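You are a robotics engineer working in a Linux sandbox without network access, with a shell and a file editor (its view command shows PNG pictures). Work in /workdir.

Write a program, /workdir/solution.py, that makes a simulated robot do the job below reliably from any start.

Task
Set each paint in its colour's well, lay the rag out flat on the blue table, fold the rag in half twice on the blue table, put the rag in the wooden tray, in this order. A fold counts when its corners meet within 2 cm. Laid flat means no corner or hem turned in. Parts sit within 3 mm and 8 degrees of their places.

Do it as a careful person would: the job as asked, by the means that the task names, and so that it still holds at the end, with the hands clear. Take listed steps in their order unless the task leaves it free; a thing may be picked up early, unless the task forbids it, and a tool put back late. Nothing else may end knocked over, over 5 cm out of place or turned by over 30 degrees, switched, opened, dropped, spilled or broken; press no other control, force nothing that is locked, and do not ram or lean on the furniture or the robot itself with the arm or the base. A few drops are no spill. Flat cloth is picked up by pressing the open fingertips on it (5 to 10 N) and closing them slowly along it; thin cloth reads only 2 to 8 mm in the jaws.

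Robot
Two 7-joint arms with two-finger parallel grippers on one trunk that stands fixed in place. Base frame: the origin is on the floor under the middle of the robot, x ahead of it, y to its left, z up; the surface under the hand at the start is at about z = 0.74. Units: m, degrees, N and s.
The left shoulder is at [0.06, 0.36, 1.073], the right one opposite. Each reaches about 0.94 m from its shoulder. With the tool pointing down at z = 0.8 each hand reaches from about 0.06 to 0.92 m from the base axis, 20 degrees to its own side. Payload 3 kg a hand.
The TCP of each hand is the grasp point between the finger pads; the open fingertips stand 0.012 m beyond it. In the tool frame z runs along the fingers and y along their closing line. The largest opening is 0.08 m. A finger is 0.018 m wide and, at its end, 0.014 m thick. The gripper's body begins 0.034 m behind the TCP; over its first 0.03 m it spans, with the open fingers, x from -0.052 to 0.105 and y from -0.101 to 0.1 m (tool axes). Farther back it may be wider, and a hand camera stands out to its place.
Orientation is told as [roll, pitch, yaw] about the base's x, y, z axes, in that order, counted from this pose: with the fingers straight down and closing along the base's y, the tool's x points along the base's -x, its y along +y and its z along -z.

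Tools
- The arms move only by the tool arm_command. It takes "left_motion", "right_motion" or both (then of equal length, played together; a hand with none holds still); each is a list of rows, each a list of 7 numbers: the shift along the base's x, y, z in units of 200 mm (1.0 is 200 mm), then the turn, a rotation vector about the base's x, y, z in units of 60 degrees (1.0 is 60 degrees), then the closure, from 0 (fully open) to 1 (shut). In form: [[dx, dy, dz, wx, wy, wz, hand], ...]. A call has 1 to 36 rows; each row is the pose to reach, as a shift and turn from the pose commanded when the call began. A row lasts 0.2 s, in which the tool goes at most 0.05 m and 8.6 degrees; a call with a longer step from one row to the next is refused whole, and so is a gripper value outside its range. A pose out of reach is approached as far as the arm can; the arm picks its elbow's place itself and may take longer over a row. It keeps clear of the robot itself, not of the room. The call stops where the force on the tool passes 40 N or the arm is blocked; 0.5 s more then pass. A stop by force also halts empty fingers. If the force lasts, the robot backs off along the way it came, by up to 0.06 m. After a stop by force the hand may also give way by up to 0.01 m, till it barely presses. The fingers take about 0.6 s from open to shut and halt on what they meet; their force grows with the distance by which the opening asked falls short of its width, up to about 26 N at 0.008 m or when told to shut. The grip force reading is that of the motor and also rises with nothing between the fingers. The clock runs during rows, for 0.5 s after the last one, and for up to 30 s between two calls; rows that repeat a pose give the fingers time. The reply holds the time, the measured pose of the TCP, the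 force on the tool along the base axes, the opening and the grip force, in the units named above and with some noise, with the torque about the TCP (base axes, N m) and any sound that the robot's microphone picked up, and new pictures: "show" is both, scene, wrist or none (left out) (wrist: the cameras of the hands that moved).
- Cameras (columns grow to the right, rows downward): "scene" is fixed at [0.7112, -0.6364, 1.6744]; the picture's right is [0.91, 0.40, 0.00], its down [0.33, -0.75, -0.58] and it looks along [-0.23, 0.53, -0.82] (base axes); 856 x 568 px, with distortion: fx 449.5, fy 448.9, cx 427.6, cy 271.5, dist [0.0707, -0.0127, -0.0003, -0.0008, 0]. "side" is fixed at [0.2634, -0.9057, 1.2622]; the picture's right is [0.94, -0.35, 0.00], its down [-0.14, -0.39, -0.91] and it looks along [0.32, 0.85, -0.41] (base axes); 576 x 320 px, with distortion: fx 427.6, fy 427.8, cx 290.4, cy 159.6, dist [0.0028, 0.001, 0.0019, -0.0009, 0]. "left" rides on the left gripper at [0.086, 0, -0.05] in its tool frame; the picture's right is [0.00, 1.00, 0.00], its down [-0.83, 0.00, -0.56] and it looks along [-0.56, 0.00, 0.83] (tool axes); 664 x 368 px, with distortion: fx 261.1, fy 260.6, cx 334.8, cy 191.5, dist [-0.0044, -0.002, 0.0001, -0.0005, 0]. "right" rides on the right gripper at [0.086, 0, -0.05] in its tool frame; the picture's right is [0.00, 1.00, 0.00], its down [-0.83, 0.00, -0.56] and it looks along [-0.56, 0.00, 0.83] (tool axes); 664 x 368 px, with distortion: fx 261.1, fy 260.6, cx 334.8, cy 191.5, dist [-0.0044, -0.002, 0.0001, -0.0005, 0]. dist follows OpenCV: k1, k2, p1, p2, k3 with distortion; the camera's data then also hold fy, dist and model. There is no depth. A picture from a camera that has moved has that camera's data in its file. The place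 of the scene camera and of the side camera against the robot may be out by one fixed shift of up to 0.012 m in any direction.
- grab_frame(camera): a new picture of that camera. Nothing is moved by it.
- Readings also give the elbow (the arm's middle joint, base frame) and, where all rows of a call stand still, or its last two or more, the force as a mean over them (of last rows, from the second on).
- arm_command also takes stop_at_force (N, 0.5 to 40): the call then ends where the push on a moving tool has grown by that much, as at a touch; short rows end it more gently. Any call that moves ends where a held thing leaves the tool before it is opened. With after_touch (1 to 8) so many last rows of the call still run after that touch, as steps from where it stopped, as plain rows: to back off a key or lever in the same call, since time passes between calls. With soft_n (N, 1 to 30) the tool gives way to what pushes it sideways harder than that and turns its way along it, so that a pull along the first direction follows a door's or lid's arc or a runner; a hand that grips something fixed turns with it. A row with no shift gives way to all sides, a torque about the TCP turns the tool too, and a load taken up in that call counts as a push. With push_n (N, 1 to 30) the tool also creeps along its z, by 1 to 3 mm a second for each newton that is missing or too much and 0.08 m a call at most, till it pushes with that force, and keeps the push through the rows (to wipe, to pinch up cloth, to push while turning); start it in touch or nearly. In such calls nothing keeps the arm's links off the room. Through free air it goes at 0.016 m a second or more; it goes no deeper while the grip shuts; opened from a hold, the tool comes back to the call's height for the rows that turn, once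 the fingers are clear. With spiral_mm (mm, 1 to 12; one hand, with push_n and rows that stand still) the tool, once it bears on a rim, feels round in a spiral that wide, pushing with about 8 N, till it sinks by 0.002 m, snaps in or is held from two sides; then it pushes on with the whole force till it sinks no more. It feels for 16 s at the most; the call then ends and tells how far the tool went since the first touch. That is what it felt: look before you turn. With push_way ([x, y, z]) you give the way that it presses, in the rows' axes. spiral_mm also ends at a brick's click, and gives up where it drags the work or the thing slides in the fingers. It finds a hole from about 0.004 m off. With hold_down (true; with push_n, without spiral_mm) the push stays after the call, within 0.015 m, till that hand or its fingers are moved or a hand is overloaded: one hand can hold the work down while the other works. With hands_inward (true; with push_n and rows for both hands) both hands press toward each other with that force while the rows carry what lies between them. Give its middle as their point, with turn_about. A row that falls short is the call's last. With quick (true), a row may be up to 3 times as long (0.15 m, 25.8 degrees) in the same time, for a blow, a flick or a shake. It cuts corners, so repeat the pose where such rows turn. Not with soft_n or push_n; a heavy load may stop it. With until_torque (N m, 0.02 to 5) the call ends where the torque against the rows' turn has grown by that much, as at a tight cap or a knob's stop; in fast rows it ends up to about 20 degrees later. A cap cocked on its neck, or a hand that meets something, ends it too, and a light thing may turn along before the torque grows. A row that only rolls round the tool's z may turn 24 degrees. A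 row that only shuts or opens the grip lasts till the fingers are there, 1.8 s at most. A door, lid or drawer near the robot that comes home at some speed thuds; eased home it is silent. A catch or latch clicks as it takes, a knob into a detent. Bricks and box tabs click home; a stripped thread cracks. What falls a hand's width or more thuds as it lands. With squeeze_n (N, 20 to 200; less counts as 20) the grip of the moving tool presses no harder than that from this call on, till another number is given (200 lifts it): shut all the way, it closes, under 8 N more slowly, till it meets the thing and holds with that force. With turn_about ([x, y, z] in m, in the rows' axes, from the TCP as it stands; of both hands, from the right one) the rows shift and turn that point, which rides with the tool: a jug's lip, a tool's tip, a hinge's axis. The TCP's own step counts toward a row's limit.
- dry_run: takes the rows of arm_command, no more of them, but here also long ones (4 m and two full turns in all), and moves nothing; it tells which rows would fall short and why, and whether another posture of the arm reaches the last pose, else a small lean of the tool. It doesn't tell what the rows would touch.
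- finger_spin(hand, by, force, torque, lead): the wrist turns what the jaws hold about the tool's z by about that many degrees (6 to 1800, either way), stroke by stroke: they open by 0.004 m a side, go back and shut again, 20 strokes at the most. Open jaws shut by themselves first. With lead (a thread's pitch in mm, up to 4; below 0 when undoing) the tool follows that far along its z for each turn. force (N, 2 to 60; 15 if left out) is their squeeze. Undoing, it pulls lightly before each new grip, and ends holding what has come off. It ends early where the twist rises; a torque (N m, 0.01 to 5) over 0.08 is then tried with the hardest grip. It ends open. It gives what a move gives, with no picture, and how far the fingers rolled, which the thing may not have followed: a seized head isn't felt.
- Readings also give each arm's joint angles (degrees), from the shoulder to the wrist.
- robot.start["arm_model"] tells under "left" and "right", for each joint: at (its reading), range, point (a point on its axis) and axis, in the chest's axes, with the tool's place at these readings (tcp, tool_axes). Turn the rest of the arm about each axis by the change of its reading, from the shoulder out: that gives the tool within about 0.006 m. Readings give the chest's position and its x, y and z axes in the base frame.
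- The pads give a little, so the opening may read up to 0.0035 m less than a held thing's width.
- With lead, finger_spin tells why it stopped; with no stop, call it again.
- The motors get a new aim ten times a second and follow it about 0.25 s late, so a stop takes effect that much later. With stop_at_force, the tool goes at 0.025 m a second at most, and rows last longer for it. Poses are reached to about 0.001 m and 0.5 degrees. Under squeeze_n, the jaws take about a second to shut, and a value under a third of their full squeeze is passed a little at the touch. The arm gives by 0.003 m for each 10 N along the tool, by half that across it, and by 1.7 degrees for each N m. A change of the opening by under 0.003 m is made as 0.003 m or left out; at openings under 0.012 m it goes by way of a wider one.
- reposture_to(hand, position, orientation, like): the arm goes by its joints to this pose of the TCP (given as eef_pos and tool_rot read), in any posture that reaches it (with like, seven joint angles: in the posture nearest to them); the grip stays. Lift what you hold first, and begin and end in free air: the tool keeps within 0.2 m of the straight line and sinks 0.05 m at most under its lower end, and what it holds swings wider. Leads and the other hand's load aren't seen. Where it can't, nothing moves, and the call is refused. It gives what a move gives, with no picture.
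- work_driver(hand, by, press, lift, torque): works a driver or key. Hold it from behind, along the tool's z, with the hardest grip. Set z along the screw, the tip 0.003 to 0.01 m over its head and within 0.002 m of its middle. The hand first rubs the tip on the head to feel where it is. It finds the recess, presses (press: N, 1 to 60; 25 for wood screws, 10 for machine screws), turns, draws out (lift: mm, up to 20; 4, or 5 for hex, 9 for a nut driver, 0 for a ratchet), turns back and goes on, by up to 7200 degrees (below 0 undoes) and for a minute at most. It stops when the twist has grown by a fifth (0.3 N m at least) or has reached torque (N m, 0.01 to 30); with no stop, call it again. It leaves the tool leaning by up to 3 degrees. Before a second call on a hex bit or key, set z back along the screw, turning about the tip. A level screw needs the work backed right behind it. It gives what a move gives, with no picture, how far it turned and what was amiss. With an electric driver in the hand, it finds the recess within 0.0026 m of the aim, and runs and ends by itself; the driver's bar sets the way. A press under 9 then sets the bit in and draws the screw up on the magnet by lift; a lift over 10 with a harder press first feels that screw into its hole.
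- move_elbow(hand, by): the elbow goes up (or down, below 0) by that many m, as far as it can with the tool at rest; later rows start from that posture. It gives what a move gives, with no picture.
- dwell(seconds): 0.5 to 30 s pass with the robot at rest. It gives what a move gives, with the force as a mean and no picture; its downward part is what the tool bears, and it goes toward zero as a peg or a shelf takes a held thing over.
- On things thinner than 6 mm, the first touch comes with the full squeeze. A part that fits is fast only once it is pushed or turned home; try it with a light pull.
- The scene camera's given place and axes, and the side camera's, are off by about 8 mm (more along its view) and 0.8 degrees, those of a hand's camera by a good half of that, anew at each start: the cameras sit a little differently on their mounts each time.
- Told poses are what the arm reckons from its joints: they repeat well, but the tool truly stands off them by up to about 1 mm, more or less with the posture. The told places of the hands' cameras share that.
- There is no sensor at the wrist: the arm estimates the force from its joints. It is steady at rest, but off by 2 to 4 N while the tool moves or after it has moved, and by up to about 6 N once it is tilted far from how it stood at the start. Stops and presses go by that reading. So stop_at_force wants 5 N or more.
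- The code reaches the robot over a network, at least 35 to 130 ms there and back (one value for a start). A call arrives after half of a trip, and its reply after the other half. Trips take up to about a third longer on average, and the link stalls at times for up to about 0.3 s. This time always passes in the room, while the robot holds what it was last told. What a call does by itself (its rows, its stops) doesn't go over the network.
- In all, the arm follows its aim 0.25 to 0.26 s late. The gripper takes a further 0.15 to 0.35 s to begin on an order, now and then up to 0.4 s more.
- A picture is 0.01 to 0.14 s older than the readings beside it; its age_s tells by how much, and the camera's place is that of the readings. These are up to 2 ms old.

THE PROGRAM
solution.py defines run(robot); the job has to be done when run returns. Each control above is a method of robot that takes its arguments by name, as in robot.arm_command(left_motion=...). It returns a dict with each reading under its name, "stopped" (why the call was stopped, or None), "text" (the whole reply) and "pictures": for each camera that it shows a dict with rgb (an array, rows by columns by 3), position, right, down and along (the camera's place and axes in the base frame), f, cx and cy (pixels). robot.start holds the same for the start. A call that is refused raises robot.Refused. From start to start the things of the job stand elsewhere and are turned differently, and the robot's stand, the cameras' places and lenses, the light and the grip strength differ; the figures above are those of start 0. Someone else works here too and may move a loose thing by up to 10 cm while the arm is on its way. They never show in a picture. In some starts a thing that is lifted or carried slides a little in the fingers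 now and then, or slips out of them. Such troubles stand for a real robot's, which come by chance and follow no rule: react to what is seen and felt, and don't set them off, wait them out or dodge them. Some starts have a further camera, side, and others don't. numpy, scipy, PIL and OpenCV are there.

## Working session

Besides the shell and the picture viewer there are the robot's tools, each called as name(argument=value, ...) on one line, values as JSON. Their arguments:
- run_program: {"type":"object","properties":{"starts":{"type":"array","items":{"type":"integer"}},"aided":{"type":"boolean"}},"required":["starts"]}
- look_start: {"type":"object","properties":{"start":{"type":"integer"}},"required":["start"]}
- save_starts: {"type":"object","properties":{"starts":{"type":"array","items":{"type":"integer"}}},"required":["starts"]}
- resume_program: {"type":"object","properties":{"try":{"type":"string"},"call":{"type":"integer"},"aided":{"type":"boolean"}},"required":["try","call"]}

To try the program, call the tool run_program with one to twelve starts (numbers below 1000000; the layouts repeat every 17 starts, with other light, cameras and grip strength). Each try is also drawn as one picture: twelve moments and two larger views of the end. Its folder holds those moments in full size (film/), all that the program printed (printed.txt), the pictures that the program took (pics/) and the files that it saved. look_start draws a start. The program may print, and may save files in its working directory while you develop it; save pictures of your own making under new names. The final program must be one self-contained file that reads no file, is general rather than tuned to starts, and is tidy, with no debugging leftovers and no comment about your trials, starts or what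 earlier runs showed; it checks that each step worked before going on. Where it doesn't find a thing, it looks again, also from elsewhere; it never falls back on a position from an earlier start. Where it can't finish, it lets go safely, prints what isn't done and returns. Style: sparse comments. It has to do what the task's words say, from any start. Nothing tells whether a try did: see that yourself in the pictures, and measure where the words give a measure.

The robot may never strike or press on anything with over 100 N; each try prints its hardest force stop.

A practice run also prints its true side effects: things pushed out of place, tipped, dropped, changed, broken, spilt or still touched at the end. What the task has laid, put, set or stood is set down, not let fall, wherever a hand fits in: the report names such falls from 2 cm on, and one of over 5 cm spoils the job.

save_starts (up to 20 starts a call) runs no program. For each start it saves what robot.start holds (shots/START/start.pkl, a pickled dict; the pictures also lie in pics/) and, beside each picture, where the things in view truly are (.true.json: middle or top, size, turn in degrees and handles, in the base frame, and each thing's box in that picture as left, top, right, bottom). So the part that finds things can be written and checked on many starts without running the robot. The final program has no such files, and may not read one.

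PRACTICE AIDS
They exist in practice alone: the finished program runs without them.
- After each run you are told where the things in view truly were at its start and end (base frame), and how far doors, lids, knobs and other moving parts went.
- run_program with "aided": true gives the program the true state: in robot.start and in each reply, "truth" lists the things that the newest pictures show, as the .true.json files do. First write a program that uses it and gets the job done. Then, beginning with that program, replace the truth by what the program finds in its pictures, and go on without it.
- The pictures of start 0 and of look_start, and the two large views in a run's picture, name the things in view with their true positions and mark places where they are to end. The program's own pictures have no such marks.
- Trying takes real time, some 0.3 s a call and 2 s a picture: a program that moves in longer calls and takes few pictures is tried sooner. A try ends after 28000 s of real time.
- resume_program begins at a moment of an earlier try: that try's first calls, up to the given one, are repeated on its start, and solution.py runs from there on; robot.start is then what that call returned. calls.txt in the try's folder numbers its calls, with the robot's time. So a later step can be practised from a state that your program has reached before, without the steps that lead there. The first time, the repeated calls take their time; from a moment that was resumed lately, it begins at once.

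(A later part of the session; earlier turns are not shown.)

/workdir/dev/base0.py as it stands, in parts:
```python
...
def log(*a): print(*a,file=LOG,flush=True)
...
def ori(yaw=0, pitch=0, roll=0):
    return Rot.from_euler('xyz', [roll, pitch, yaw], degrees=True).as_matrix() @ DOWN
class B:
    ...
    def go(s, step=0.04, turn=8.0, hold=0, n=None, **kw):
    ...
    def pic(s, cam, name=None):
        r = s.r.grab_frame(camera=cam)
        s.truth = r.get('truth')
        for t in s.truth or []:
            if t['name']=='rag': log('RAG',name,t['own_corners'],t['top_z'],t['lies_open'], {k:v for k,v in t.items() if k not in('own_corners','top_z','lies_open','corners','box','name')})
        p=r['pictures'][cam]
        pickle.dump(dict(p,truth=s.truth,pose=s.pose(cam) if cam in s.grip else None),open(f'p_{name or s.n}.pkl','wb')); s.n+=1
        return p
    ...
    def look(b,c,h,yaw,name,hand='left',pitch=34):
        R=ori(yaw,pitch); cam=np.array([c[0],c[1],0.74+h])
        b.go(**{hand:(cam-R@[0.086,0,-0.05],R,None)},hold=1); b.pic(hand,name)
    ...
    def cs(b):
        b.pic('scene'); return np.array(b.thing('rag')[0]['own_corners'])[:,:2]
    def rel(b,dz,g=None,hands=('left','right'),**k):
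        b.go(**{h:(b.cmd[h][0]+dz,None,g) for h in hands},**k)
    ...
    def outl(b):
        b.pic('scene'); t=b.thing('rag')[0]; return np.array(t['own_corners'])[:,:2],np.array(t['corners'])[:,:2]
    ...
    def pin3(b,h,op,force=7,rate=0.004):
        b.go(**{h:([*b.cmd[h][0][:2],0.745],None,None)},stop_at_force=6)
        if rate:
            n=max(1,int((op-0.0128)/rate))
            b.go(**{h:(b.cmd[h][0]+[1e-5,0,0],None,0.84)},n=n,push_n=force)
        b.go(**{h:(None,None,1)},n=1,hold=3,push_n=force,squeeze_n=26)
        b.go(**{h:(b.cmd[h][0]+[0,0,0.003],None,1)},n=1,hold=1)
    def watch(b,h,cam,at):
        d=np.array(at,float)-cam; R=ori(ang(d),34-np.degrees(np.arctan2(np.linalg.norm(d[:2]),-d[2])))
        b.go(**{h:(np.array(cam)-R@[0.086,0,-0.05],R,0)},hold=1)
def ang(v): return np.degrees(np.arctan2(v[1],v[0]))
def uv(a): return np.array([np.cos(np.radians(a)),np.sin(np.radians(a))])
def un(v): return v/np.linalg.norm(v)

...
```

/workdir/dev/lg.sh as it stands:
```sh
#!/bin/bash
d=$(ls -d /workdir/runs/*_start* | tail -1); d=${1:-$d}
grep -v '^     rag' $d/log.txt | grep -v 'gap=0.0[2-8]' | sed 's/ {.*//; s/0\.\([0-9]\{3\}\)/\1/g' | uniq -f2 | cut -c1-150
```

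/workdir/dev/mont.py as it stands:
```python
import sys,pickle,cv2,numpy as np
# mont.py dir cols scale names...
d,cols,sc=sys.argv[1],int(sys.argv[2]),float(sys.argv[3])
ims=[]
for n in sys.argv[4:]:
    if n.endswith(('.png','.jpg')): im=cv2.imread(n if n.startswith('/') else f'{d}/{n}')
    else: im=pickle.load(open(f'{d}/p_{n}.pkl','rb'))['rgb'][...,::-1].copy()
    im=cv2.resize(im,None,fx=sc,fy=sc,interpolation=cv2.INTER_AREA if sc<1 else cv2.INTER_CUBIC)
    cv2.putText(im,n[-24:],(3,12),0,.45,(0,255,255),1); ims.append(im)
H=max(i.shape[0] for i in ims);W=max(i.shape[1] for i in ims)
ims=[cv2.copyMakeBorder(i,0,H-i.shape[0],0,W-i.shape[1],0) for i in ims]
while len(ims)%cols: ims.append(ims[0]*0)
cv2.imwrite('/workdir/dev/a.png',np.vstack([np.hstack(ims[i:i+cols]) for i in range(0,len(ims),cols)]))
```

```bash
cd /workdir; cat > dev/e16.py <<'E'
def run(robot):
    b=B(robot)
    b.go(right=([0.45,-0.1,0.92],ori(60),0),left=([0.6,0.3,0.95],ori(-90),0))
    for i,(x,op,roll,shift,push) in enumerate([(0.69,0.06,0,1,7),(0.62,0.06,-3,1,7),(0.55,0.06,0,0,20),(0.48,0.06,-8,1,7)]):
        c=b.cs(); y=np.interp(x,[c[2][0],c[3][0]],[c[2][1],c[3][1]])
        b.watch('left',np.array([x,0.36,0.85]),[x,0.09,0.72])
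        p=np.array([x,y+0.008-op/2]); R=ori(0,0,roll); g=1-op/0.08
        b.go(right=[([*p,0.82],R,g),([*p,0.768],R,g)],hold=1)
        b.go(right=([*p,0.745],R,g),stop_at_force=6)
        k=(op-0.0128)/2
        b.go(right=(b.cmd['right'][0]+[1e-5,-shift*k,0],None,0.84),n=8,push_n=push); b.pic('right',f'm{i}')
        b.go(right=(None,None,1),n=1,hold=3,push_n=push,squeeze_n=26); b.pic('right',f'p{i}')
        b.rel([0,0,.035],hands=['right'],step=0.01,hold=1); b.pic('left',f'u{i}')
        b.rel([0,shift*k+0.01,-.032],hands=['right'],step=0.01)
        b.go(right=(None,None,0.4),n=1,hold=1); b.rel([0,0,.06],hands=['right'])
E
python3 -c "
import os;os.chdir('/tmp');exec(open('/workdir/dev/base0.py').read());print(ori(0,0,-3)[:,1])"
cat dev/base0.py dev/e16.py > solution.py
```

```text
[ 0.          0.99862953 -0.05233596]
```

resume_program(try="015_start10", call=107, aided=true)

```text
start 10: the program ran to its end; ended at 261 s after 53 calls; force stops 0; side effects: cloth tray was pushed out of place; picture: runs/019_start10/film.png
truly, at the start (base frame, m): enamel palette middle [0.577, 0.557, 0.745], turned 84.0 degrees; paint pan middle [0.419, 0.531, 0.751], turned -83.0 degrees; paint pan middle [0.43, 0.439, 0.751], turned -78.0 degrees; paint pan middle [0.408, 0.623, 0.751], turned -88.0 degrees; paint pan middle [0.414, 0.577, 0.751], turned -78.0 degrees; paint pan middle [0.425, 0.485, 0.751], turned -88.0 degrees; rag middle [0.567, 0.244, 0.75], its own corners [[0.426, 0.344, 0.741], [0.429, 0.17, 0.744], [0.714, 0.123, 0.741], [0.704, 0.335, 0.741]], 59% lying open; blue table top [0.695, 0.24, 0.74], turned 90.0 degrees; cloth tray top [0.636, -0.047, 0.745], turned -86.0 degrees; wooden tray middle [0.636, -0.047, 0.755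], turned -86.0 degrees; grey paint tray middle [0.419, 0.531, 0.745], turned -83.0 degrees
truly, at the end (base frame, m): enamel palette middle [0.577, 0.557, 0.745], turned 84.0 degrees; paint pan middle [0.419, 0.531, 0.751], turned -83.0 degrees; paint pan middle [0.43, 0.439, 0.751], turned -78.0 degrees; paint pan middle [0.408, 0.623, 0.751], turned -88.0 degrees; paint pan middle [0.414, 0.577, 0.751], turned -78.0 degrees; paint pan middle [0.425, 0.485, 0.751], turned -88.0 degrees; rag middle [0.593, 0.078, 0.744], its own corners [[0.756, 0.154, 0.747], [0.457, 0.149, 0.744], [0.449, 0.157, 0.741], [0.763, 0.105, 0.741]], 50% lying open; blue table top [0.695, 0.24, 0.74], turned 90.0 degrees; cloth tray top [0.644, -0.302, 0.745], turned -90.0 degrees; grey paint tray middle [0.419, 0.531, 0.745], turned -83.0 degrees
```

```bash
cd /workdir; dev/lg.sh; python3 dev/mont.py runs/019_start10 3 0.85 m0 p0 u0 m1 p1 u1 m2 p2 u2 m3 p3 u3
```

```text
RAG None [[742, 108, 752], [432, 078, 744], [427, 097, 747], [745, 097, 742]] 0.76 0.51
r t=196.3 10s [6905 0543 7547] F=[2.1, 0.0, 1.3] gap=0125 gf=0.1 stopped in row 8 
RAG m0 [[723, 088, 747], [442, 088, 744], [439, 104, 744], [736, 079, 745]] 766 0.48
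r t=202.5 17s [6913 0543 7543] F=[-0.5, 0.6, 6.9] gap=0045 gf=2.7 
RAG p0 [[722, 085, 751], [442, 088, 744], [439, 104, 744], [735, 078, 744]] 768 0.47
r t=204.2 5s [6904 0542 7851] F=[0.4, 1.1, -0.6] gap=0042 gf=2.4 
RAG u0 [[733, 077, 782], [442, 089, 744], [439, 104, 745], [739, 071, 775]] 799 0.46
r t=205.9 5s [6911 0878 7541] F=[-0.1, 0.1, 4.2] gap=0042 gf=2.8 
RAG None [[744, 112, 746], [438, 086, 744], [434, 102, 744], [746, 096, 741]] 757 0.51
r t=214.8 7s [6199 0547 7544] F=[-0.5, 1.6, 6.2] gap=0131 gf=1.9 
RAG m1 [[0.74, 104, 743], [447, 088, 744], [445, 104, 744], [0.74, 088, 741]] 759 0.47
r t=217.2 8s [6198 0531 7549] F=[-0.1, 0.4, 7.4] gap=0026 gf=19.5 
RAG p1 [[731, 108, 743], [448, 088, 744], [446, 104, 745], [739, 088, 741]] 769 0.45
r t=218.9 5s [6195 0524 7861] F=[0.2, 1.7, -0.4] gap=0026 gf=20.1 
RAG u1 [[716, 0.11, 741], [459, 097, 745], [446, 104, 743], [747, 088, 741]] 0.8 0.48
r t=220.5 4s [6196 0859 7548] F=[0.5, -1.1, 3.3] gap=0026 gf=20.3 
RAG None [[742, 155, 747], [456, 109, 746], [441, 115, 744], [0.76, 106, 741]] 763 0.5
r t=230.0 8s [552  0896 7541] F=[-0.4, -3.7, 20.2] gap=0118 gf=4.9 
RAG m2 [[747, 156, 746], [465, 0.12, 743], [452, 129, 741], [761, 107, 741]] 772 0.45
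r t=236.3 20s [552  0911 7542] F=[-0.2, -1.7, 21.0] gap=0067 gf=7.9 
RAG p2 [[747, 157, 746], [467, 123, 743], [452, 131, 741], [761, 107, 741]] 772 0.45
r t=237.9 5s [5498 0889 7773] F=[1.5, -0.7, -1.0] gap=0042 gf=2.6 
RAG u2 [[738, 0.16, 745], [482, 127, 745], [466, 139, 741], [755, 112, 741]] 795 0.45
r t=239.4 4s [5517 0995 7542] F=[-1.5, -3.7, 17.4] gap=0045 gf=3.3 
RAG None [[746, 159, 747], [465, 134, 743], [449, 139, 741], [759, 111, 741]] 764 0.5
r t=248.9 5s [4773 0894 755 ] F=[-1.8, 1.8, 5.5] gap=0118 gf=0.8 
RAG m3 [[746, 159, 747], [0.46, 0.09, 743], [449, 101, 741], [759, 111, 741]] 773 0.47
r t=255.2 14s [4778 0877 7554] F=[-1.5, -0.4, 7.4] gap=0045 gf=6.3 
RAG p3 [[746, 159, 747], [461, 087, 744], [451, 102, 741], [759, 111, 741]] 774 0.47
r t=256.8 4s [4776 0883 7883] F=[2.3, -0.6, -1.7] gap=0042 gf=6.3 
RAG u3 [[745, 159, 747], [461, 088, 776], [449, 0.1, 767], [758, 111, 741]] 807 0.46
r t=258.5 6s [4771 1213 7563] F=[0.1, 0.0, 0.8] gap=0042 gf=6.3 
```

View /workdir/dev/a.png

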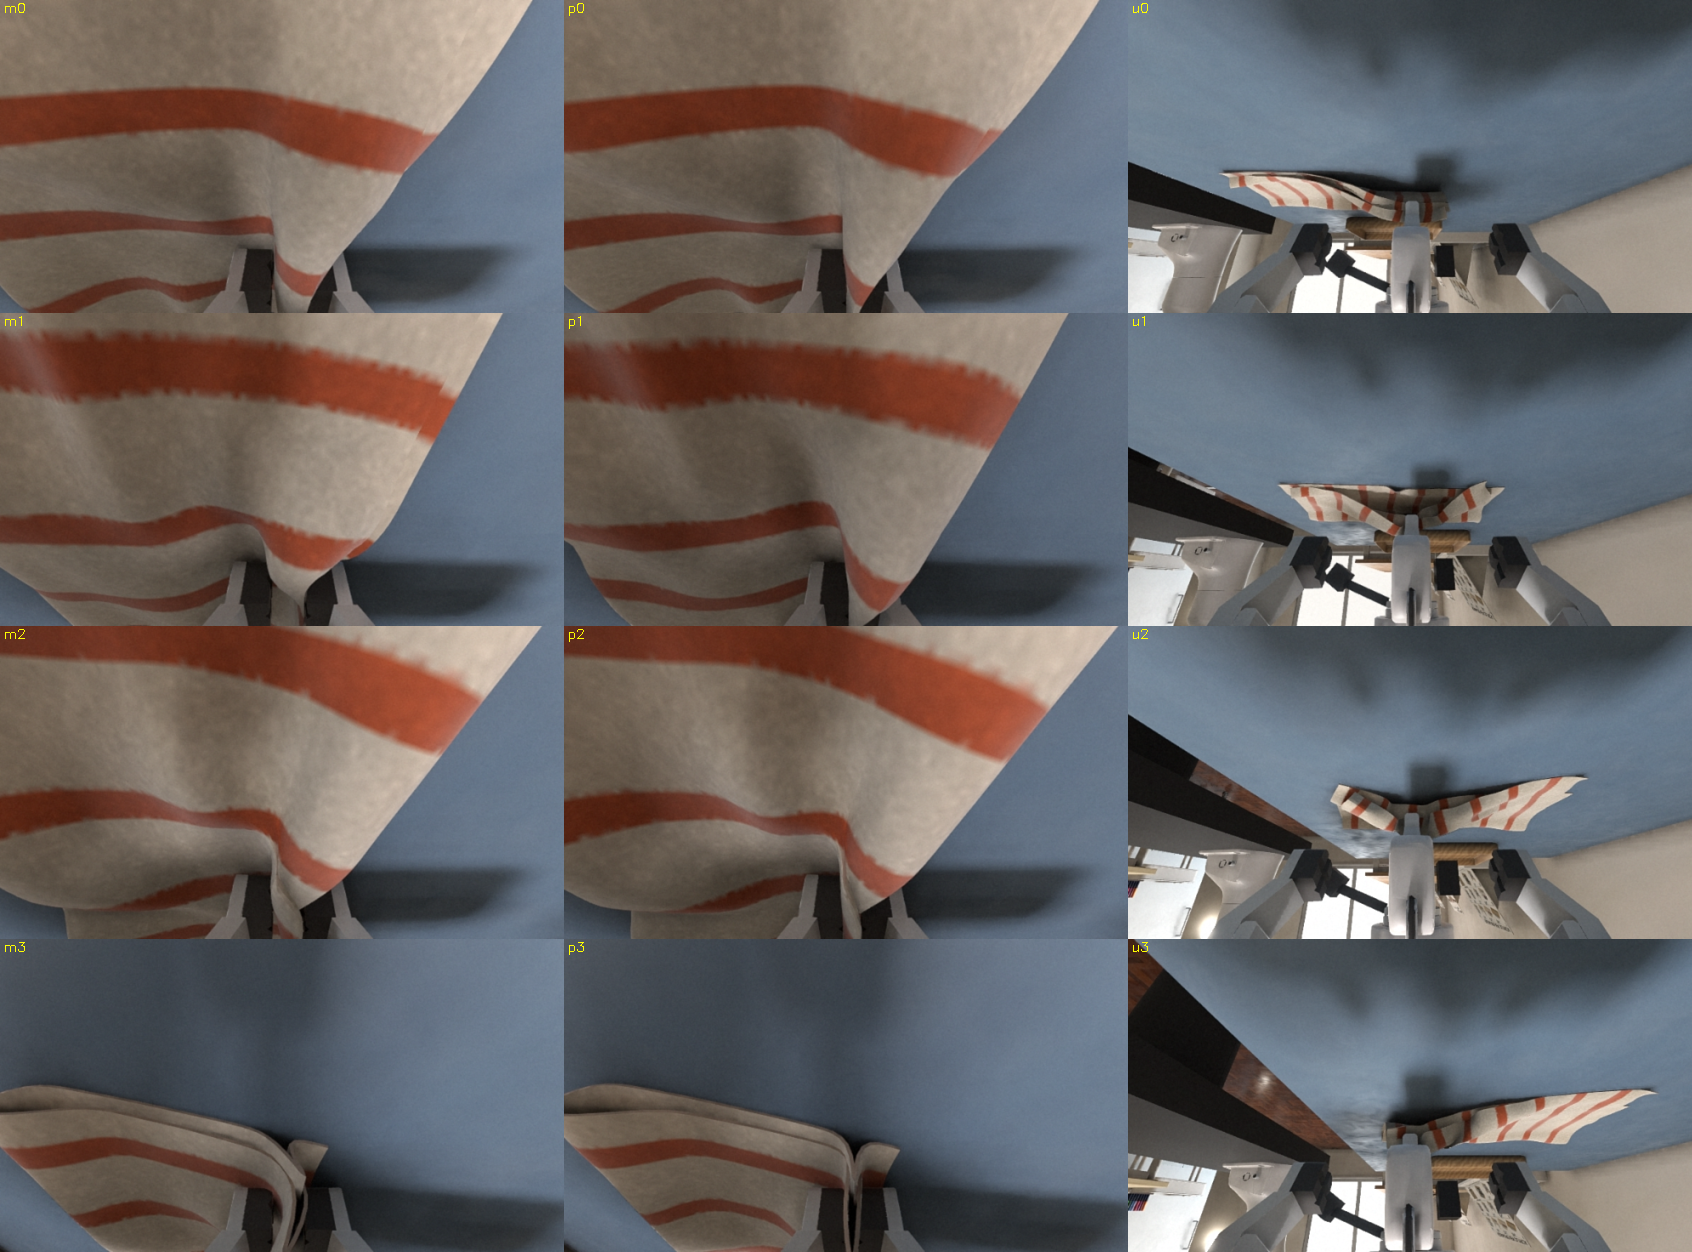

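```bash
cd /workdir
python3 - <<'E'
s=open('dev/base0.py').read()
s=s.replace("def ang(v)","""    def sweep(b,pts,op=0.06,push=7,sq=200,n=8):
        # pts: hand -> (edge point, inward dir, R)
        g=1-op/0.08; P={h:e+d*(op/2-0.008) for h,(e,d,R) in pts.items()}
        b.go(**{h:[([*P[h],0.80],R,g),([*P[h],0.768],R,g)] for h,(e,d,R) in pts.items()},hold=1)
        for h in pts: b.go(**{h:([*P[h],0.745],None,g)},stop_at_force=6)
        b.go(**{h:(b.cmd[h][0]+[*(d*(op-0.0128)/2),0],None,0.84) for h,(e,d,R) in pts.items()},n=n,push_n=push,squeeze_n=sq)
        b.go(**{h:(None,None,1) for h in pts},n=1,hold=2,push_n=push,squeeze_n=sq)
        b.go(**{h:(b.cmd[h][0]+[0,0,0.004],None,1) for h in pts},n=1,hold=1)
    def path(b,c,a,P,w,t=0,**k):
        u,v=uv(a),uv(a+90)
        b.go(left=[([*(c+u*x+v*w/2),z],ori(a-90,t),None) for x,z in P],right=[([*(c+u*x-v*w/2),z],ori(a+90,t),None) for x,z in P],**k)
def ang(v)""")
open('dev/base0.py','w').write(s)
E
cat > dev/e17.py <<'E'
def run(robot):
    b=B(robot); c,o=b.outl(); u,v=uv(0),uv(90)
    S=np.array([min(c[1][0],c[2][0]),min(c[1][1],c[2][1])]); F=o[np.argmin(np.linalg.norm(o-(S-.15*v),axis=1))]; log('S,F',S,F)
    L=S-0.011*v; Rr=F+0.013*v; RL,RR=ori(-90,-12),ori(90,-12)
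    b.go(left=([0.6,0.25,0.95],None,0.25),right=([0.45,-0.2,0.95],None,0.25))
    b.go(right=([*(Rr-0.08*v),0.86],RR,0.25),left=([*(L+0.08*v),0.86],RL,0.25))
    b.sweep({'left':(L,u,RL),'right':(Rr,u,RR)}); b.pic('left','p1'); b.pic('right','p2')
    w=np.linalg.norm(L-Rr); m=(L+Rr)/2
    b.path(m,0,[(0.06,0.85),(0.12,0.98),(0.10,1.07)],w,-12,hold=2)
    c0=np.array([0.50,0.02])
    b.path(c0,0,[(-0.015,1.07)],w,-12,hold=6);b.pic('side','s3');b.pic('scene','s4')
    b.path(c0,0,[(0.005,1.05),(0.085,0.97),(0.19,0.875)],w,-12,step=0.02,hold=2);b.pic('scene','s5')
    b.path(c0,0,[(0.12,0.855),(0.07,0.82)],w,-12,step=0.02,hold=2)
    b.pic('left','h1');b.pic('right','h2'); c,o=b.outl()
    S=(c[0]+c[3])/2; F=o[np.argmin(np.linalg.norm(o-(S-.15*v),axis=1))]; log('S,F',S,F)
    d=un(S-F); a=ang(d)-90; m=S-d*(0.015+w/2)
    b.path(m,a,[(0.045,0.785),(0.025,0.764)],w,-12,step=0.015,hold=2)
    b.pic('left','l1');b.pic('right','l2')
    b.go(left=(None,None,0.3),right=(None,None,0.3),n=1,hold=1)
    b.rel([0,0,.06],step=0.02);b.pic('left','l4');b.pic('right','l5')
    b.go(right=([0.5,-0.25,1.0],None,0),left=([0.5,0.25,1.0],None,0))
    b.look([0.56,0.05],0.2,-30,'fold')
E
cat dev/base0.py dev/e17.py > solution.py
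```

```text
(no output)
```

resume_program(try="015_start10", call=107, aided=true)

```text
start 10: the program ran to its end; ended at 230 s after 31 calls; force stops 0; side effects: cloth tray was pushed out of place; picture: runs/020_start10/film.png
truly, at the start (base frame, m): enamel palette middle [0.577, 0.557, 0.745], turned 84.0 degrees; paint pan middle [0.419, 0.531, 0.751], turned -83.0 degrees; paint pan middle [0.43, 0.439, 0.751], turned -78.0 degrees; paint pan middle [0.408, 0.623, 0.751], turned -88.0 degrees; paint pan middle [0.414, 0.577, 0.751], turned -78.0 degrees; paint pan middle [0.425, 0.485, 0.751], turned -88.0 degrees; rag middle [0.567, 0.244, 0.75], its own corners [[0.426, 0.344, 0.741], [0.429, 0.17, 0.744], [0.714, 0.123, 0.741], [0.704, 0.335, 0.741]], 59% lying open; blue table top [0.695, 0.24, 0.74], turned 90.0 degrees; cloth tray top [0.636, -0.047, 0.745], turned -86.0 degrees; wooden tray middle [0.636, -0.047, 0.755], turned -86.0 degrees; grey paint tray middle [0.419, 0.531, 0.745], turned -83.0 degrees
truly, at the end (base frame, m): enamel palette middle [0.577, 0.557, 0.745], turned 84.0 degrees; paint pan middle [0.419, 0.531, 0.751], turned -83.0 degrees; paint pan middle [0.43, 0.439, 0.751], turned -78.0 degrees; paint pan middle [0.408, 0.623, 0.751], turned -88.0 degrees; paint pan middle [0.414, 0.577, 0.751], turned -78.0 degrees; paint pan middle [0.425, 0.485, 0.751], turned -88.0 degrees; rag middle [0.577, 0.033, 0.749], its own corners [[0.559, 0.117, 0.741], [0.533, 0.104, 0.758], [0.532, 0.106, 0.755], [0.465, 0.062, 0.741]], 24% lying open; blue table top [0.695, 0.24, 0.74], turned 90.0 degrees; cloth tray top [0.644, -0.302, 0.745], turned -90.0 degrees; wooden tray middle [0.644, -0.302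, 0.755], turned -90.0 degrees
```

```bash
cd /workdir; dev/lg.sh; python3 dev/mont.py runs/020_start10 3 0.75 p1 p2 s3 s4 s5 h1 h2 l1 l2 l4 l5 fold
```

```text
RAG None [[742, 108, 752], [432, 078, 744], [427, 097, 747], [745, 097, 742]] 0.76 0.51
S,F [427 078] [ 425 -0.06 ]
l t=196.6 7s [4731 0672 7559] F=[-1.2, -0.7, 7.2] gap=0122 gf=1.6 
r t=196.6 7s [ 4703 -0455  7554] F=[-0.6, 0.9, 6.6] gap=0122 gf=1.3 
l t=202.6 22s [4734 0664 756 ] F=[-0.5, -1.6, 7.8] gap=0042 gf=3.5 
r t=202.6 22s [ 4719 -0457  7556] F=[0.5, 0.6, 6.7] gap=0045 gf=20.2 
l t=203.6 5s [4725 0668 757 ] F=[1.0, 0.1, 1.2] gap=0038 gf=3.3 
r t=203.6 5s [ 4709 -046   7562] F=[0.2, -0.4, 2.1] gap=0045 gf=20.3 
RAG p1 [[0.74, 106, 752], [473, 087, 758], [458, 088, 741], [744, 095, 743]] 774 0.45
RAG p2 [[0.74, 106, 752], [473, 087, 758], [458, 088, 742], [744, 095, 743]] 774 0.45
l t=206.7 21s [5253 0674 1.0674] F=[0.3, -1.9, 0.7] gap=0038 gf=3.4 
r t=206.7 21s [ 5244 -0474  1.0661] F=[1.2, 0.5, -2.0] gap=0042 gf=19.7 
l t=209.4 14s [4847 0775 1.0678] F=[0.6, -1.6, 1.5] gap=0038 gf=2.9 
r t=209.4 14s [ 4843 -0375  1.0664] F=[1.8, -0.2, -1.1] gap=0042 gf=19.9 
RAG s3 [[504, 118, 784], [484, 098, 1.07], [476, 104, 1.052], [492, 082, 764]] 1.085 0.07
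RAG s4 [[0.51, 117, 785], [484, 098, 1.07], [476, 104, 1.052], [499, 082, 764]] 1.085 0.07
l t=213.7 23s [6897 0778 8723] F=[1.0, -2.4, 0.7] gap=0038 gf=3.5 
r t=213.7 23s [ 6889 -0374  8711] F=[1.3, 0.7, -0.7] gap=0042 gf=20.2 
RAG s5 [[572, 113, 741], [689, 098, 874], [677, 102, 857], [487, 075, 741]] 0.89 0.29
l t=216.4 15s [5694 0773 8175] F=[1.6, -0.5, 0.7] gap=0038 gf=3.5 
r t=216.4 15s [ 5689 -0376  8163] F=[1.0, 1.0, -0.3] gap=0042 gf=19.9 
RAG h1 [[572, 113, 741], [569, 098, 819], [558, 102, 802], [487, 075, 741]] 835 0.23
S,F [5295 094 ] [ 532 -027]
l t=218.6 12s [5544 0799 7616] F=[1.0, -0.5, 2.1] gap=0042 gf=3.7 
r t=218.6 12s [ 5569 -0344  7617] F=[2.2, 1.9, 3.4] gap=0045 gf=19.7 
RAG l1 [[566, 115, 745], [554, 101, 764], [539, 099, 746], [469, 062, 741]] 779 0.23
RAG l4 [[559, 117, 741], [533, 104, 758], [532, 106, 755], [465, 062, 741]] 778 0.24
```

View /workdir/dev/a.png

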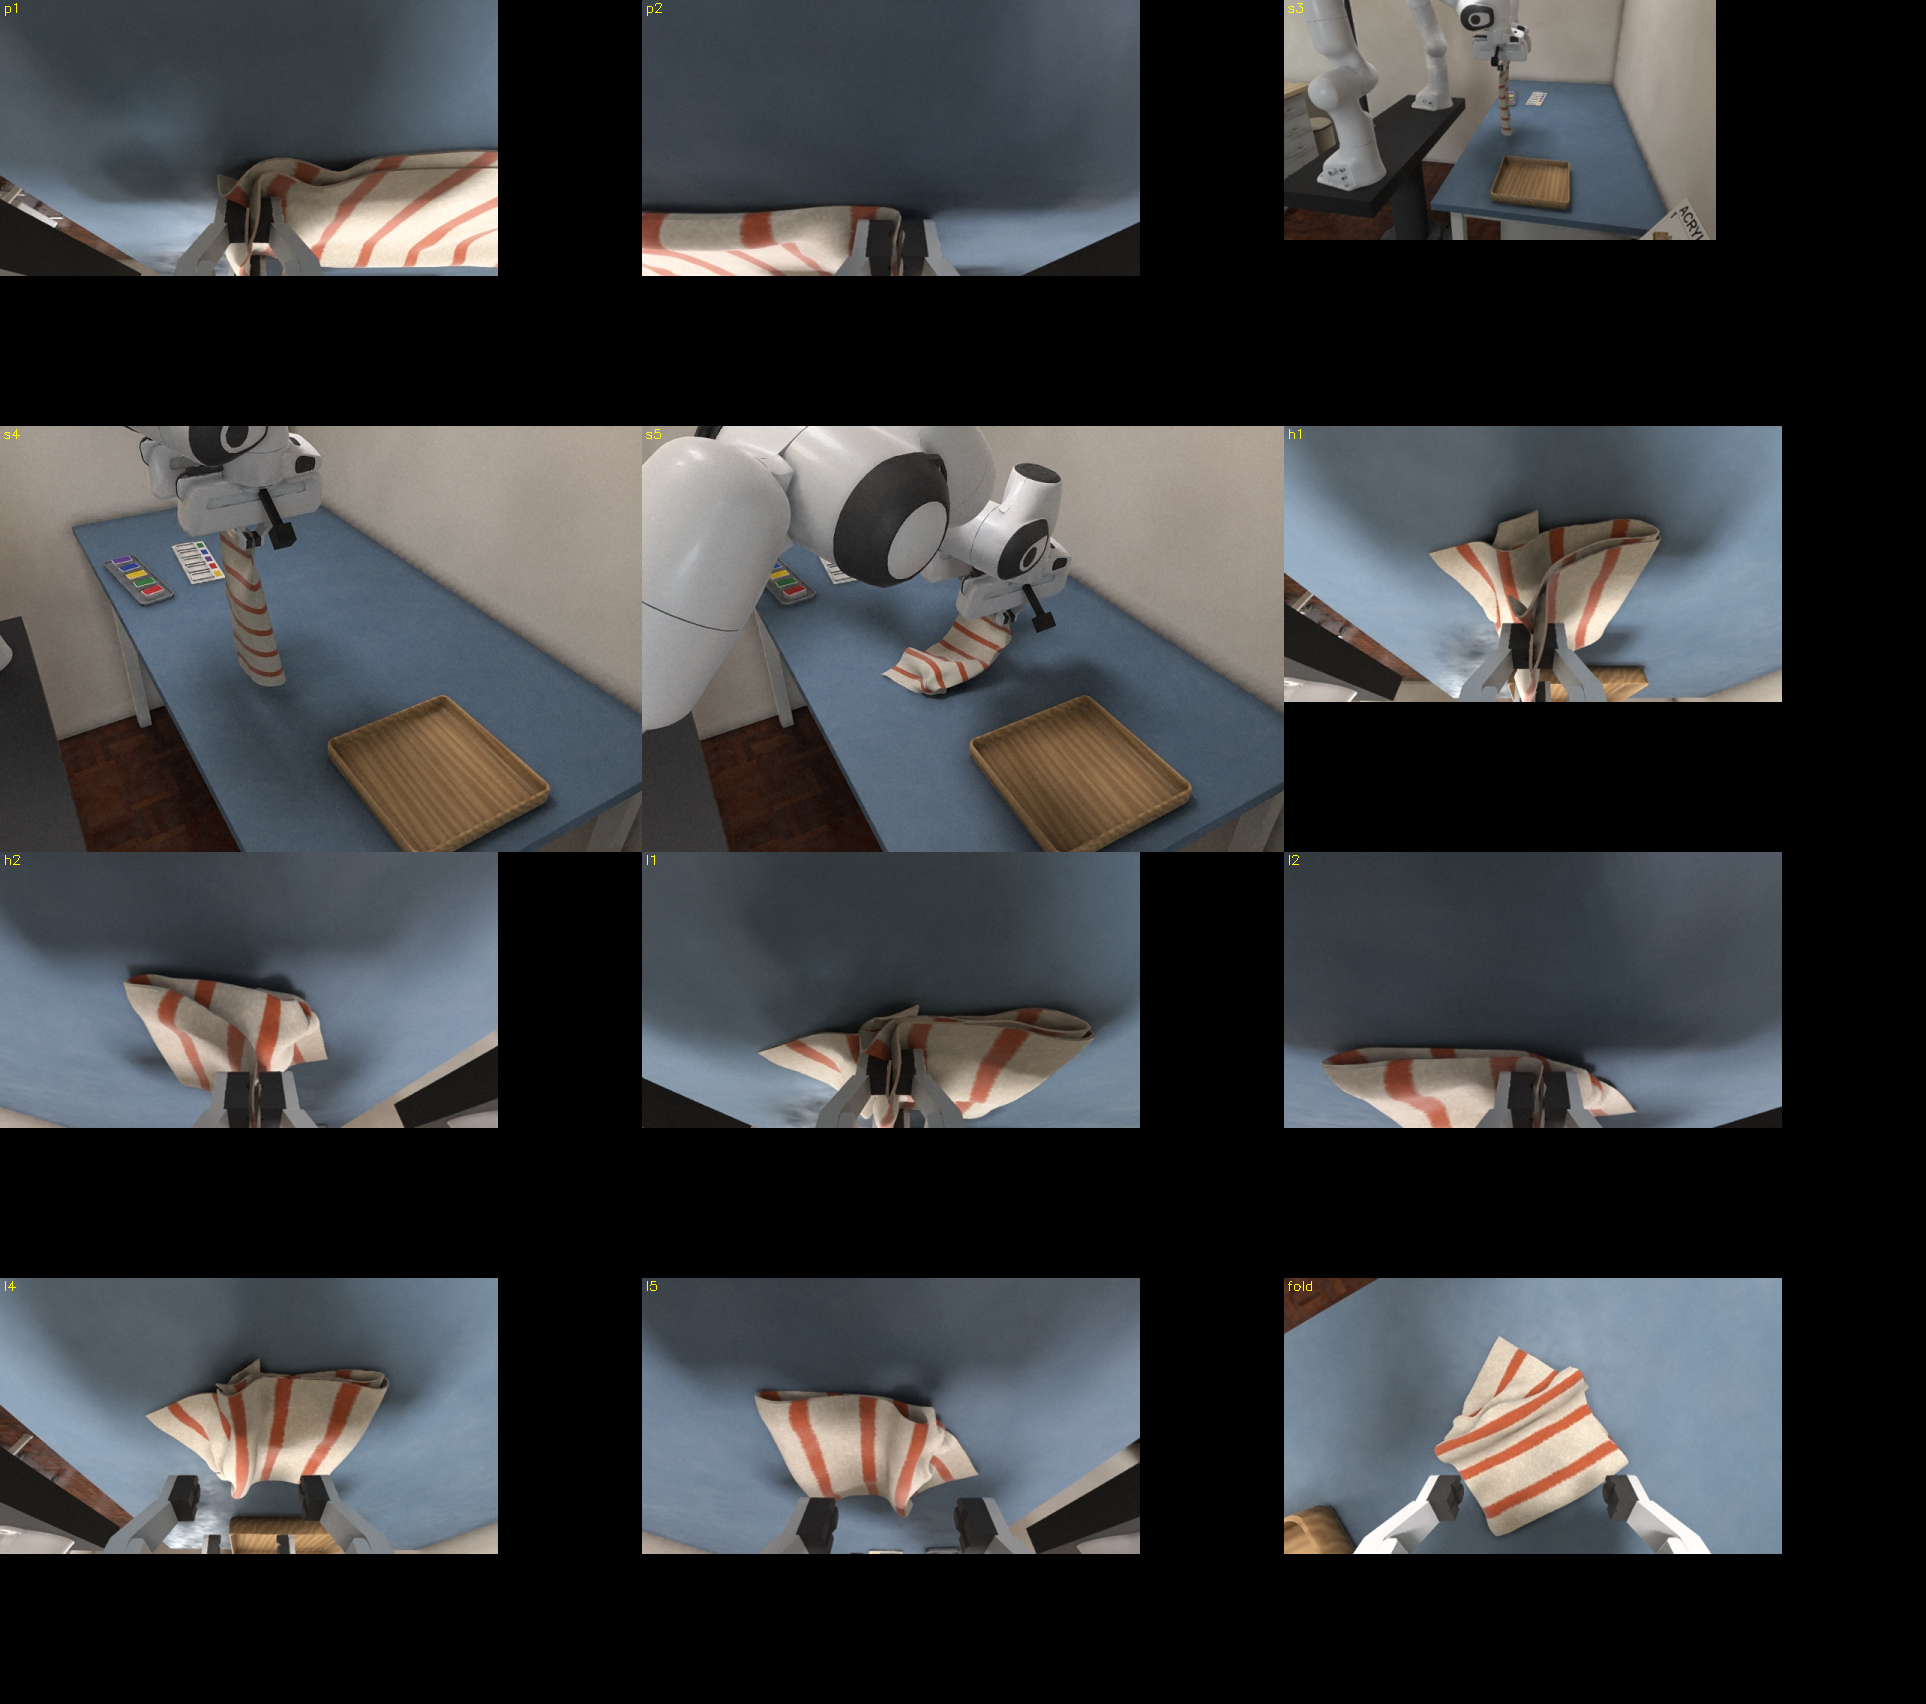

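```bash
cd /workdir; sed -n 108,124p runs/020_start10/calls.txt | cut -c1-60 | tr '\n' ';'
cat > dev/e18.py <<'E'
def run(robot):
    b=B(robot); w=0.115; c0=np.array([0.46,0.02])
    V=dict(a=[(-0.03,1.05),(0.05,1.035),(0.13,1.01),(0.19,0.975),(0.225,0.93),(0.23,0.875)],
           b=[(-0.08,1.045),(0.04,1.02),(0.12,0.995),(0.19,0.95),(0.23,0.875)],
           c=[(0.15,1.05),(0.05,1.035),(-0.03,1.01),(-0.09,0.975),(-0.125,0.93),(-0.13,0.875)])
    for n,P in V.items():
        b.path(c0,0,[(0.1,1.0),(P[0][0],1.07)] if n!='a' else [(P[0][0],1.07)],w,-12,hold=3)
        b.path(c0,0,P[:3],w,-12,step=0.02); b.pic('side',n+'1')
        b.path(c0,0,P[3:],w,-12,step=0.02,hold=1); b.pic('left',n+'2'); b.pic('right',n+'3')
    b.path(c0,0,[(-0.06,0.855),(-0.01,0.82)],w,-12,step=0.02,hold=1); b.pic('left','d2'); b.pic('right','d3')
E
cat dev/base0.py dev/e18.py > solution.py
```

```text
108 184.8 s grab_frame;109 187.0 s arm_command;110 189.9 s arm_command;111 191.5 s arm_command;112 193.0 s arm_command;113 194.4 s arm_command;114 196.6 s arm_command;115 202.6 s arm_command;116 203.6 s arm_command;117 203.6 s grab_frame;118 203.7 s grab_frame;119 206.7 s arm_command;120 209.4 s arm_command;121 209.4 s grab_frame;122 209.5 s grab_frame;123 213.7 s arm_command;124 213.8 s grab_frame;
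```

resume_program(try="020_start10", call=120, aided=true)

```text
start 10: the program ran to its end; ended at 238 s after 21 calls; force stops 0; side effects: cloth tray was pushed out of place; paint cloth is still touched; picture: runs/021_start10/film.png
truly, at the start (base frame, m): enamel palette middle [0.577, 0.557, 0.745], turned 84.0 degrees; paint pan middle [0.419, 0.531, 0.751], turned -83.0 degrees; paint pan middle [0.43, 0.439, 0.751], turned -78.0 degrees; paint pan middle [0.408, 0.623, 0.751], turned -88.0 degrees; paint pan middle [0.414, 0.577, 0.751], turned -78.0 degrees; paint pan middle [0.425, 0.485, 0.751], turned -88.0 degrees; rag middle [0.567, 0.244, 0.75], its own corners [[0.426, 0.344, 0.741], [0.429, 0.17, 0.744], [0.714, 0.123, 0.741], [0.704, 0.335, 0.741]], 59% lying open; blue table top [0.695, 0.24, 0.74], turned 90.0 degrees; cloth tray top [0.636, -0.047, 0.745], turned -86.0 degrees; wooden tray middle [0.636, -0.047, 0.755], turned -86.0 degrees; grey paint tray middle [0.419, 0.531, 0.745], turned -83.0 degrees
truly, at the end (base frame, m): enamel palette middle [0.577, 0.557, 0.745], turned 84.0 degrees; paint pan middle [0.419, 0.531, 0.751], turned -83.0 degrees; paint pan middle [0.43, 0.439, 0.751], turned -78.0 degrees; paint pan middle [0.408, 0.623, 0.751], turned -88.0 degrees; paint pan middle [0.414, 0.577, 0.751], turned -78.0 degrees; paint pan middle [0.425, 0.485, 0.751], turned -88.0 degrees; rag middle [0.424, 0.03, 0.762], its own corners [[0.482, 0.122, 0.747], [0.45, 0.098, 0.822], [0.438, 0.101, 0.804], [0.498, 0.088, 0.745]], 23% lying open; blue table top [0.695, 0.24, 0.74], turned 90.0 degrees; cloth tray top [0.644, -0.302, 0.745], turned -90.0 degrees; wooden tray middle [0.644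, -0.302, 0.755], turned -90.0 degrees
```

```bash
cd /workdir; dev/lg.sh | grep 'RAG\|TEXT'; python3 dev/mont.py runs/021_start10 3 0.85 a1 a2 a3 b1 b2 b3 c1 c2 c3 c1 d2 d3
```

```text
RAG a1 [[548, 118, 741], [589, 098, 1.011], [578, 102, 994], [516, 086, 741]] 1.027 0.12
RAG a2 [[0.56, 117, 747], [0.69, 098, 876], [0.68, 104, 859], [537, 074, 741]] 892 0.28
RAG a3 [[0.56, 117, 747], [0.69, 098, 876], [0.68, 103, 859], [537, 074, 741]] 892 0.28
RAG b1 [[512, 115, 741], [0.58, 098, 997], [568, 102, 979], [486, 081, 741]] 1.012 0.16
RAG b2 [[523, 119, 746], [0.69, 098, 877], [679, 103, 859], [498, 076, 741]] 892 0.31
RAG c1 [[483, 122, 742], [0.43, 098, 1.012], [421, 104, 995], [499, 088, 743]] 1.028 0.13
RAG c2 [[482, 122, 747], [329, 098, 877], [318, 102, 0.86], [497, 088, 745]] 893 0.29
RAG d2 [[482, 122, 747], [0.45, 098, 822], [438, 101, 804], [498, 088, 745]] 837 0.23
```

View /workdir/dev/a.png

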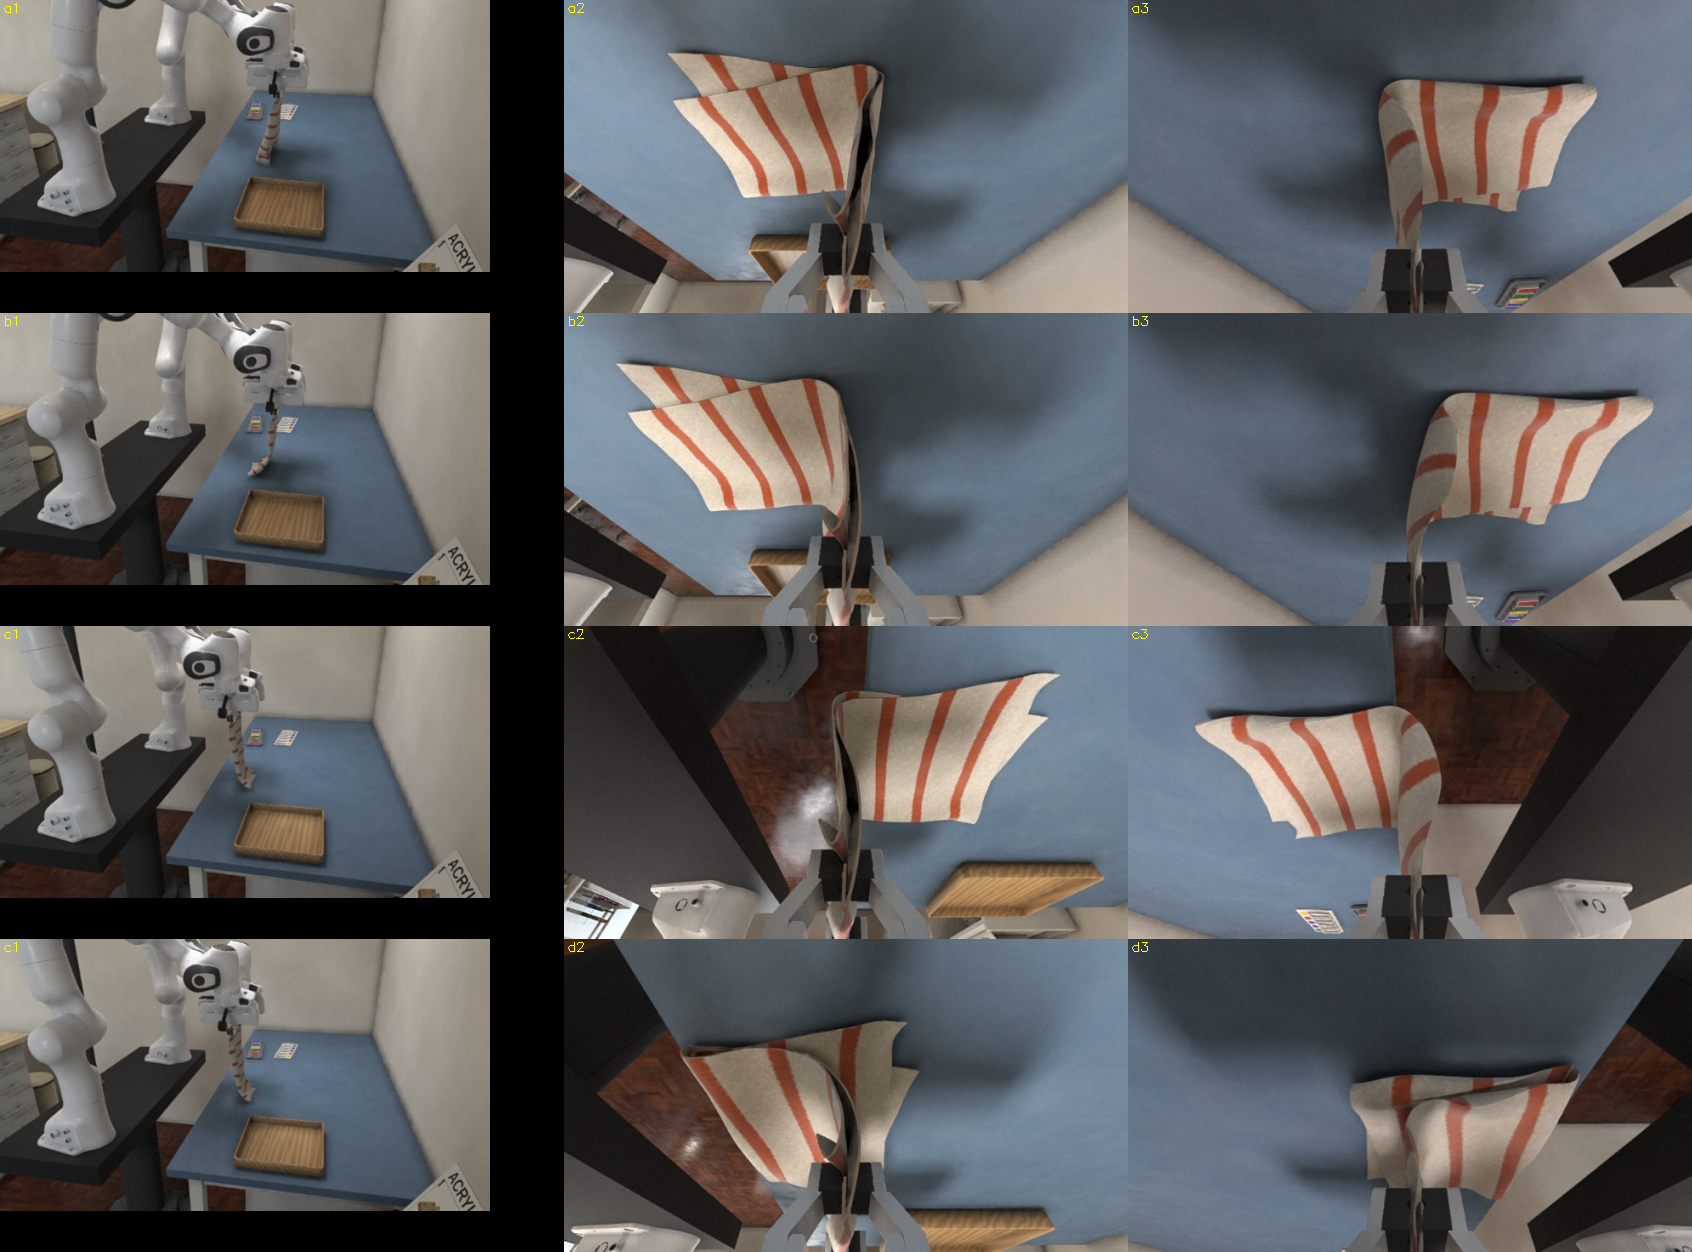

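```bash
cd /workdir
cat > dev/e19.py <<'E'
def run(robot):
    b=B(robot); c,o=b.outl(); u,v=uv(0),uv(90)
    S=(c[1]+c[2])/2; F=o[np.argmin(np.linalg.norm(o-(S-.15*v),axis=1))]; log('S,F',S,F)
    L=S+0.013*(u-v); Rr=F+0.013*(u+v)
    b.go(left=([0.6,0.25,0.95],None,0),right=([0.45,-0.2,0.95],None,0))
    b.go(right=[([*(Rr-0.08*v),0.86],ori(90,-12),0),([*(Rr-.02*v),0.80],None,0),([*(Rr-.02*v),0.785],None,0)],left=[([*(L+0.08*v),0.86],ori(-45,-12),0),([*L,0.80],None,0),([*L,0.768],None,0)],hold=1)
    b.pin3('left',0.08,rate=0); b.pic('left','p1')
    c,o=b.outl(); F=o[np.argmin(np.linalg.norm(o-(S-.15*v),axis=1))]; Rr=F+0.013*(u+v)
    b.go(left=(None,ori(-90,-12),1)); b.go(right=[([*Rr,0.785],ori(45,-12),0),([*Rr,0.768],None,0)],hold=1); b.pic('right','p0')
    b.pin3('right',0.08,rate=0); b.pic('right','p2'); b.go(right=(None,ori(90,-12),1))
    c,o=b.outl()
    L0,R0=b.cmd['left'][0].copy(),b.cmd['right'][0].copy()
    S=(c[0]+c[3])/2; F=o[np.argmin(np.linalg.norm(o-(S-[0,.15]),axis=1))]; log('S,F',S,F)
    w=np.linalg.norm(L0-R0); d=un(S-F); m=(S+F)/2-[0.075,0]
    L1=np.array([*(m+d*w/2),0.775]); R1=np.array([*(m-d*w/2),0.775])
    def arc(ts):
        P=lambda a,c,t:a+(c-a)*(1-np.cos(np.pi*t))/2+[0,0,0.09*np.sin(np.pi*t)]
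        b.go(left=[(P(L0,L1,t),None,1) for t in ts],right=[(P(R0,R1,t),None,1) for t in ts],step=0.02,hold=1)
    arc([.15,.3,.5]); b.pic('left','a1');b.pic('right','a2')
    arc([.65,.8,.9,1]); b.pic('left','c1');b.pic('right','c2'); log('outl',b.outl()[1].tolist())
    b.go(left=(None,None,0.3),right=(None,None,0.3),n=1,hold=1);b.pic('left','d1');b.pic('right','d2')
    b.rel([0,0,.06],step=0.02);b.pic('left','e1');b.pic('right','e2'); log('outl',b.outl()[1].tolist())
    b.go(right=([0.5,-0.25,1.0],None,0),left=([0.5,0.25,1.0],None,0))
    b.look([0.62,0.03],0.2,-30,'fold')
E
cat dev/base0.py dev/e19.py > solution.py
```

```text
(no output)
```

resume_program(try="015_start10", call=107, aided=true)

```text
start 10: the program ran to its end; ended at 221 s after 34 calls; force stops 4, the hardest at 40 N; side effects: cloth tray was pushed out of place; picture: runs/022_start10/film.png
truly, at the start (base frame, m): enamel palette middle [0.577, 0.557, 0.745], turned 84.0 degrees; paint pan middle [0.419, 0.531, 0.751], turned -83.0 degrees; paint pan middle [0.43, 0.439, 0.751], turned -78.0 degrees; paint pan middle [0.408, 0.623, 0.751], turned -88.0 degrees; paint pan middle [0.414, 0.577, 0.751], turned -78.0 degrees; paint pan middle [0.425, 0.485, 0.751], turned -88.0 degrees; rag middle [0.567, 0.244, 0.75], its own corners [[0.426, 0.344, 0.741], [0.429, 0.17, 0.744], [0.714, 0.123, 0.741], [0.704, 0.335, 0.741]], 59% lying open; blue table top [0.695, 0.24, 0.74], turned 90.0 degrees; cloth tray top [0.636, -0.047, 0.745], turned -86.0 degrees; wooden tray middle [0.636, -0.047, 0.755], turned -86.0 degrees; grey paint tray middle [0.419, 0.531, 0.745], turned -83.0 degrees
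truly, at the end (base frame, m): enamel palette middle [0.577, 0.557, 0.745], turned 84.0 degrees; paint pan middle [0.419, 0.531, 0.751], turned -83.0 degrees; paint pan middle [0.43, 0.439, 0.751], turned -78.0 degrees; paint pan middle [0.408, 0.623, 0.751], turned -88.0 degrees; paint pan middle [0.414, 0.577, 0.751], turned -78.0 degrees; paint pan middle [0.425, 0.485, 0.751], turned -88.0 degrees; rag middle [0.647, 0.024, 0.75], its own corners [[0.715, 0.105, 0.749], [0.643, 0.086, 0.751], [0.642, 0.097, 0.75], [0.718, 0.093, 0.742]], 22% lying open; blue table top [0.695, 0.24, 0.74], turned 90.0 degrees; cloth tray top [0.644, -0.302, 0.745], turned -90.0 degrees; wooden tray middle [0.644, -0.302, 0.755], turned -90.0 degrees
```

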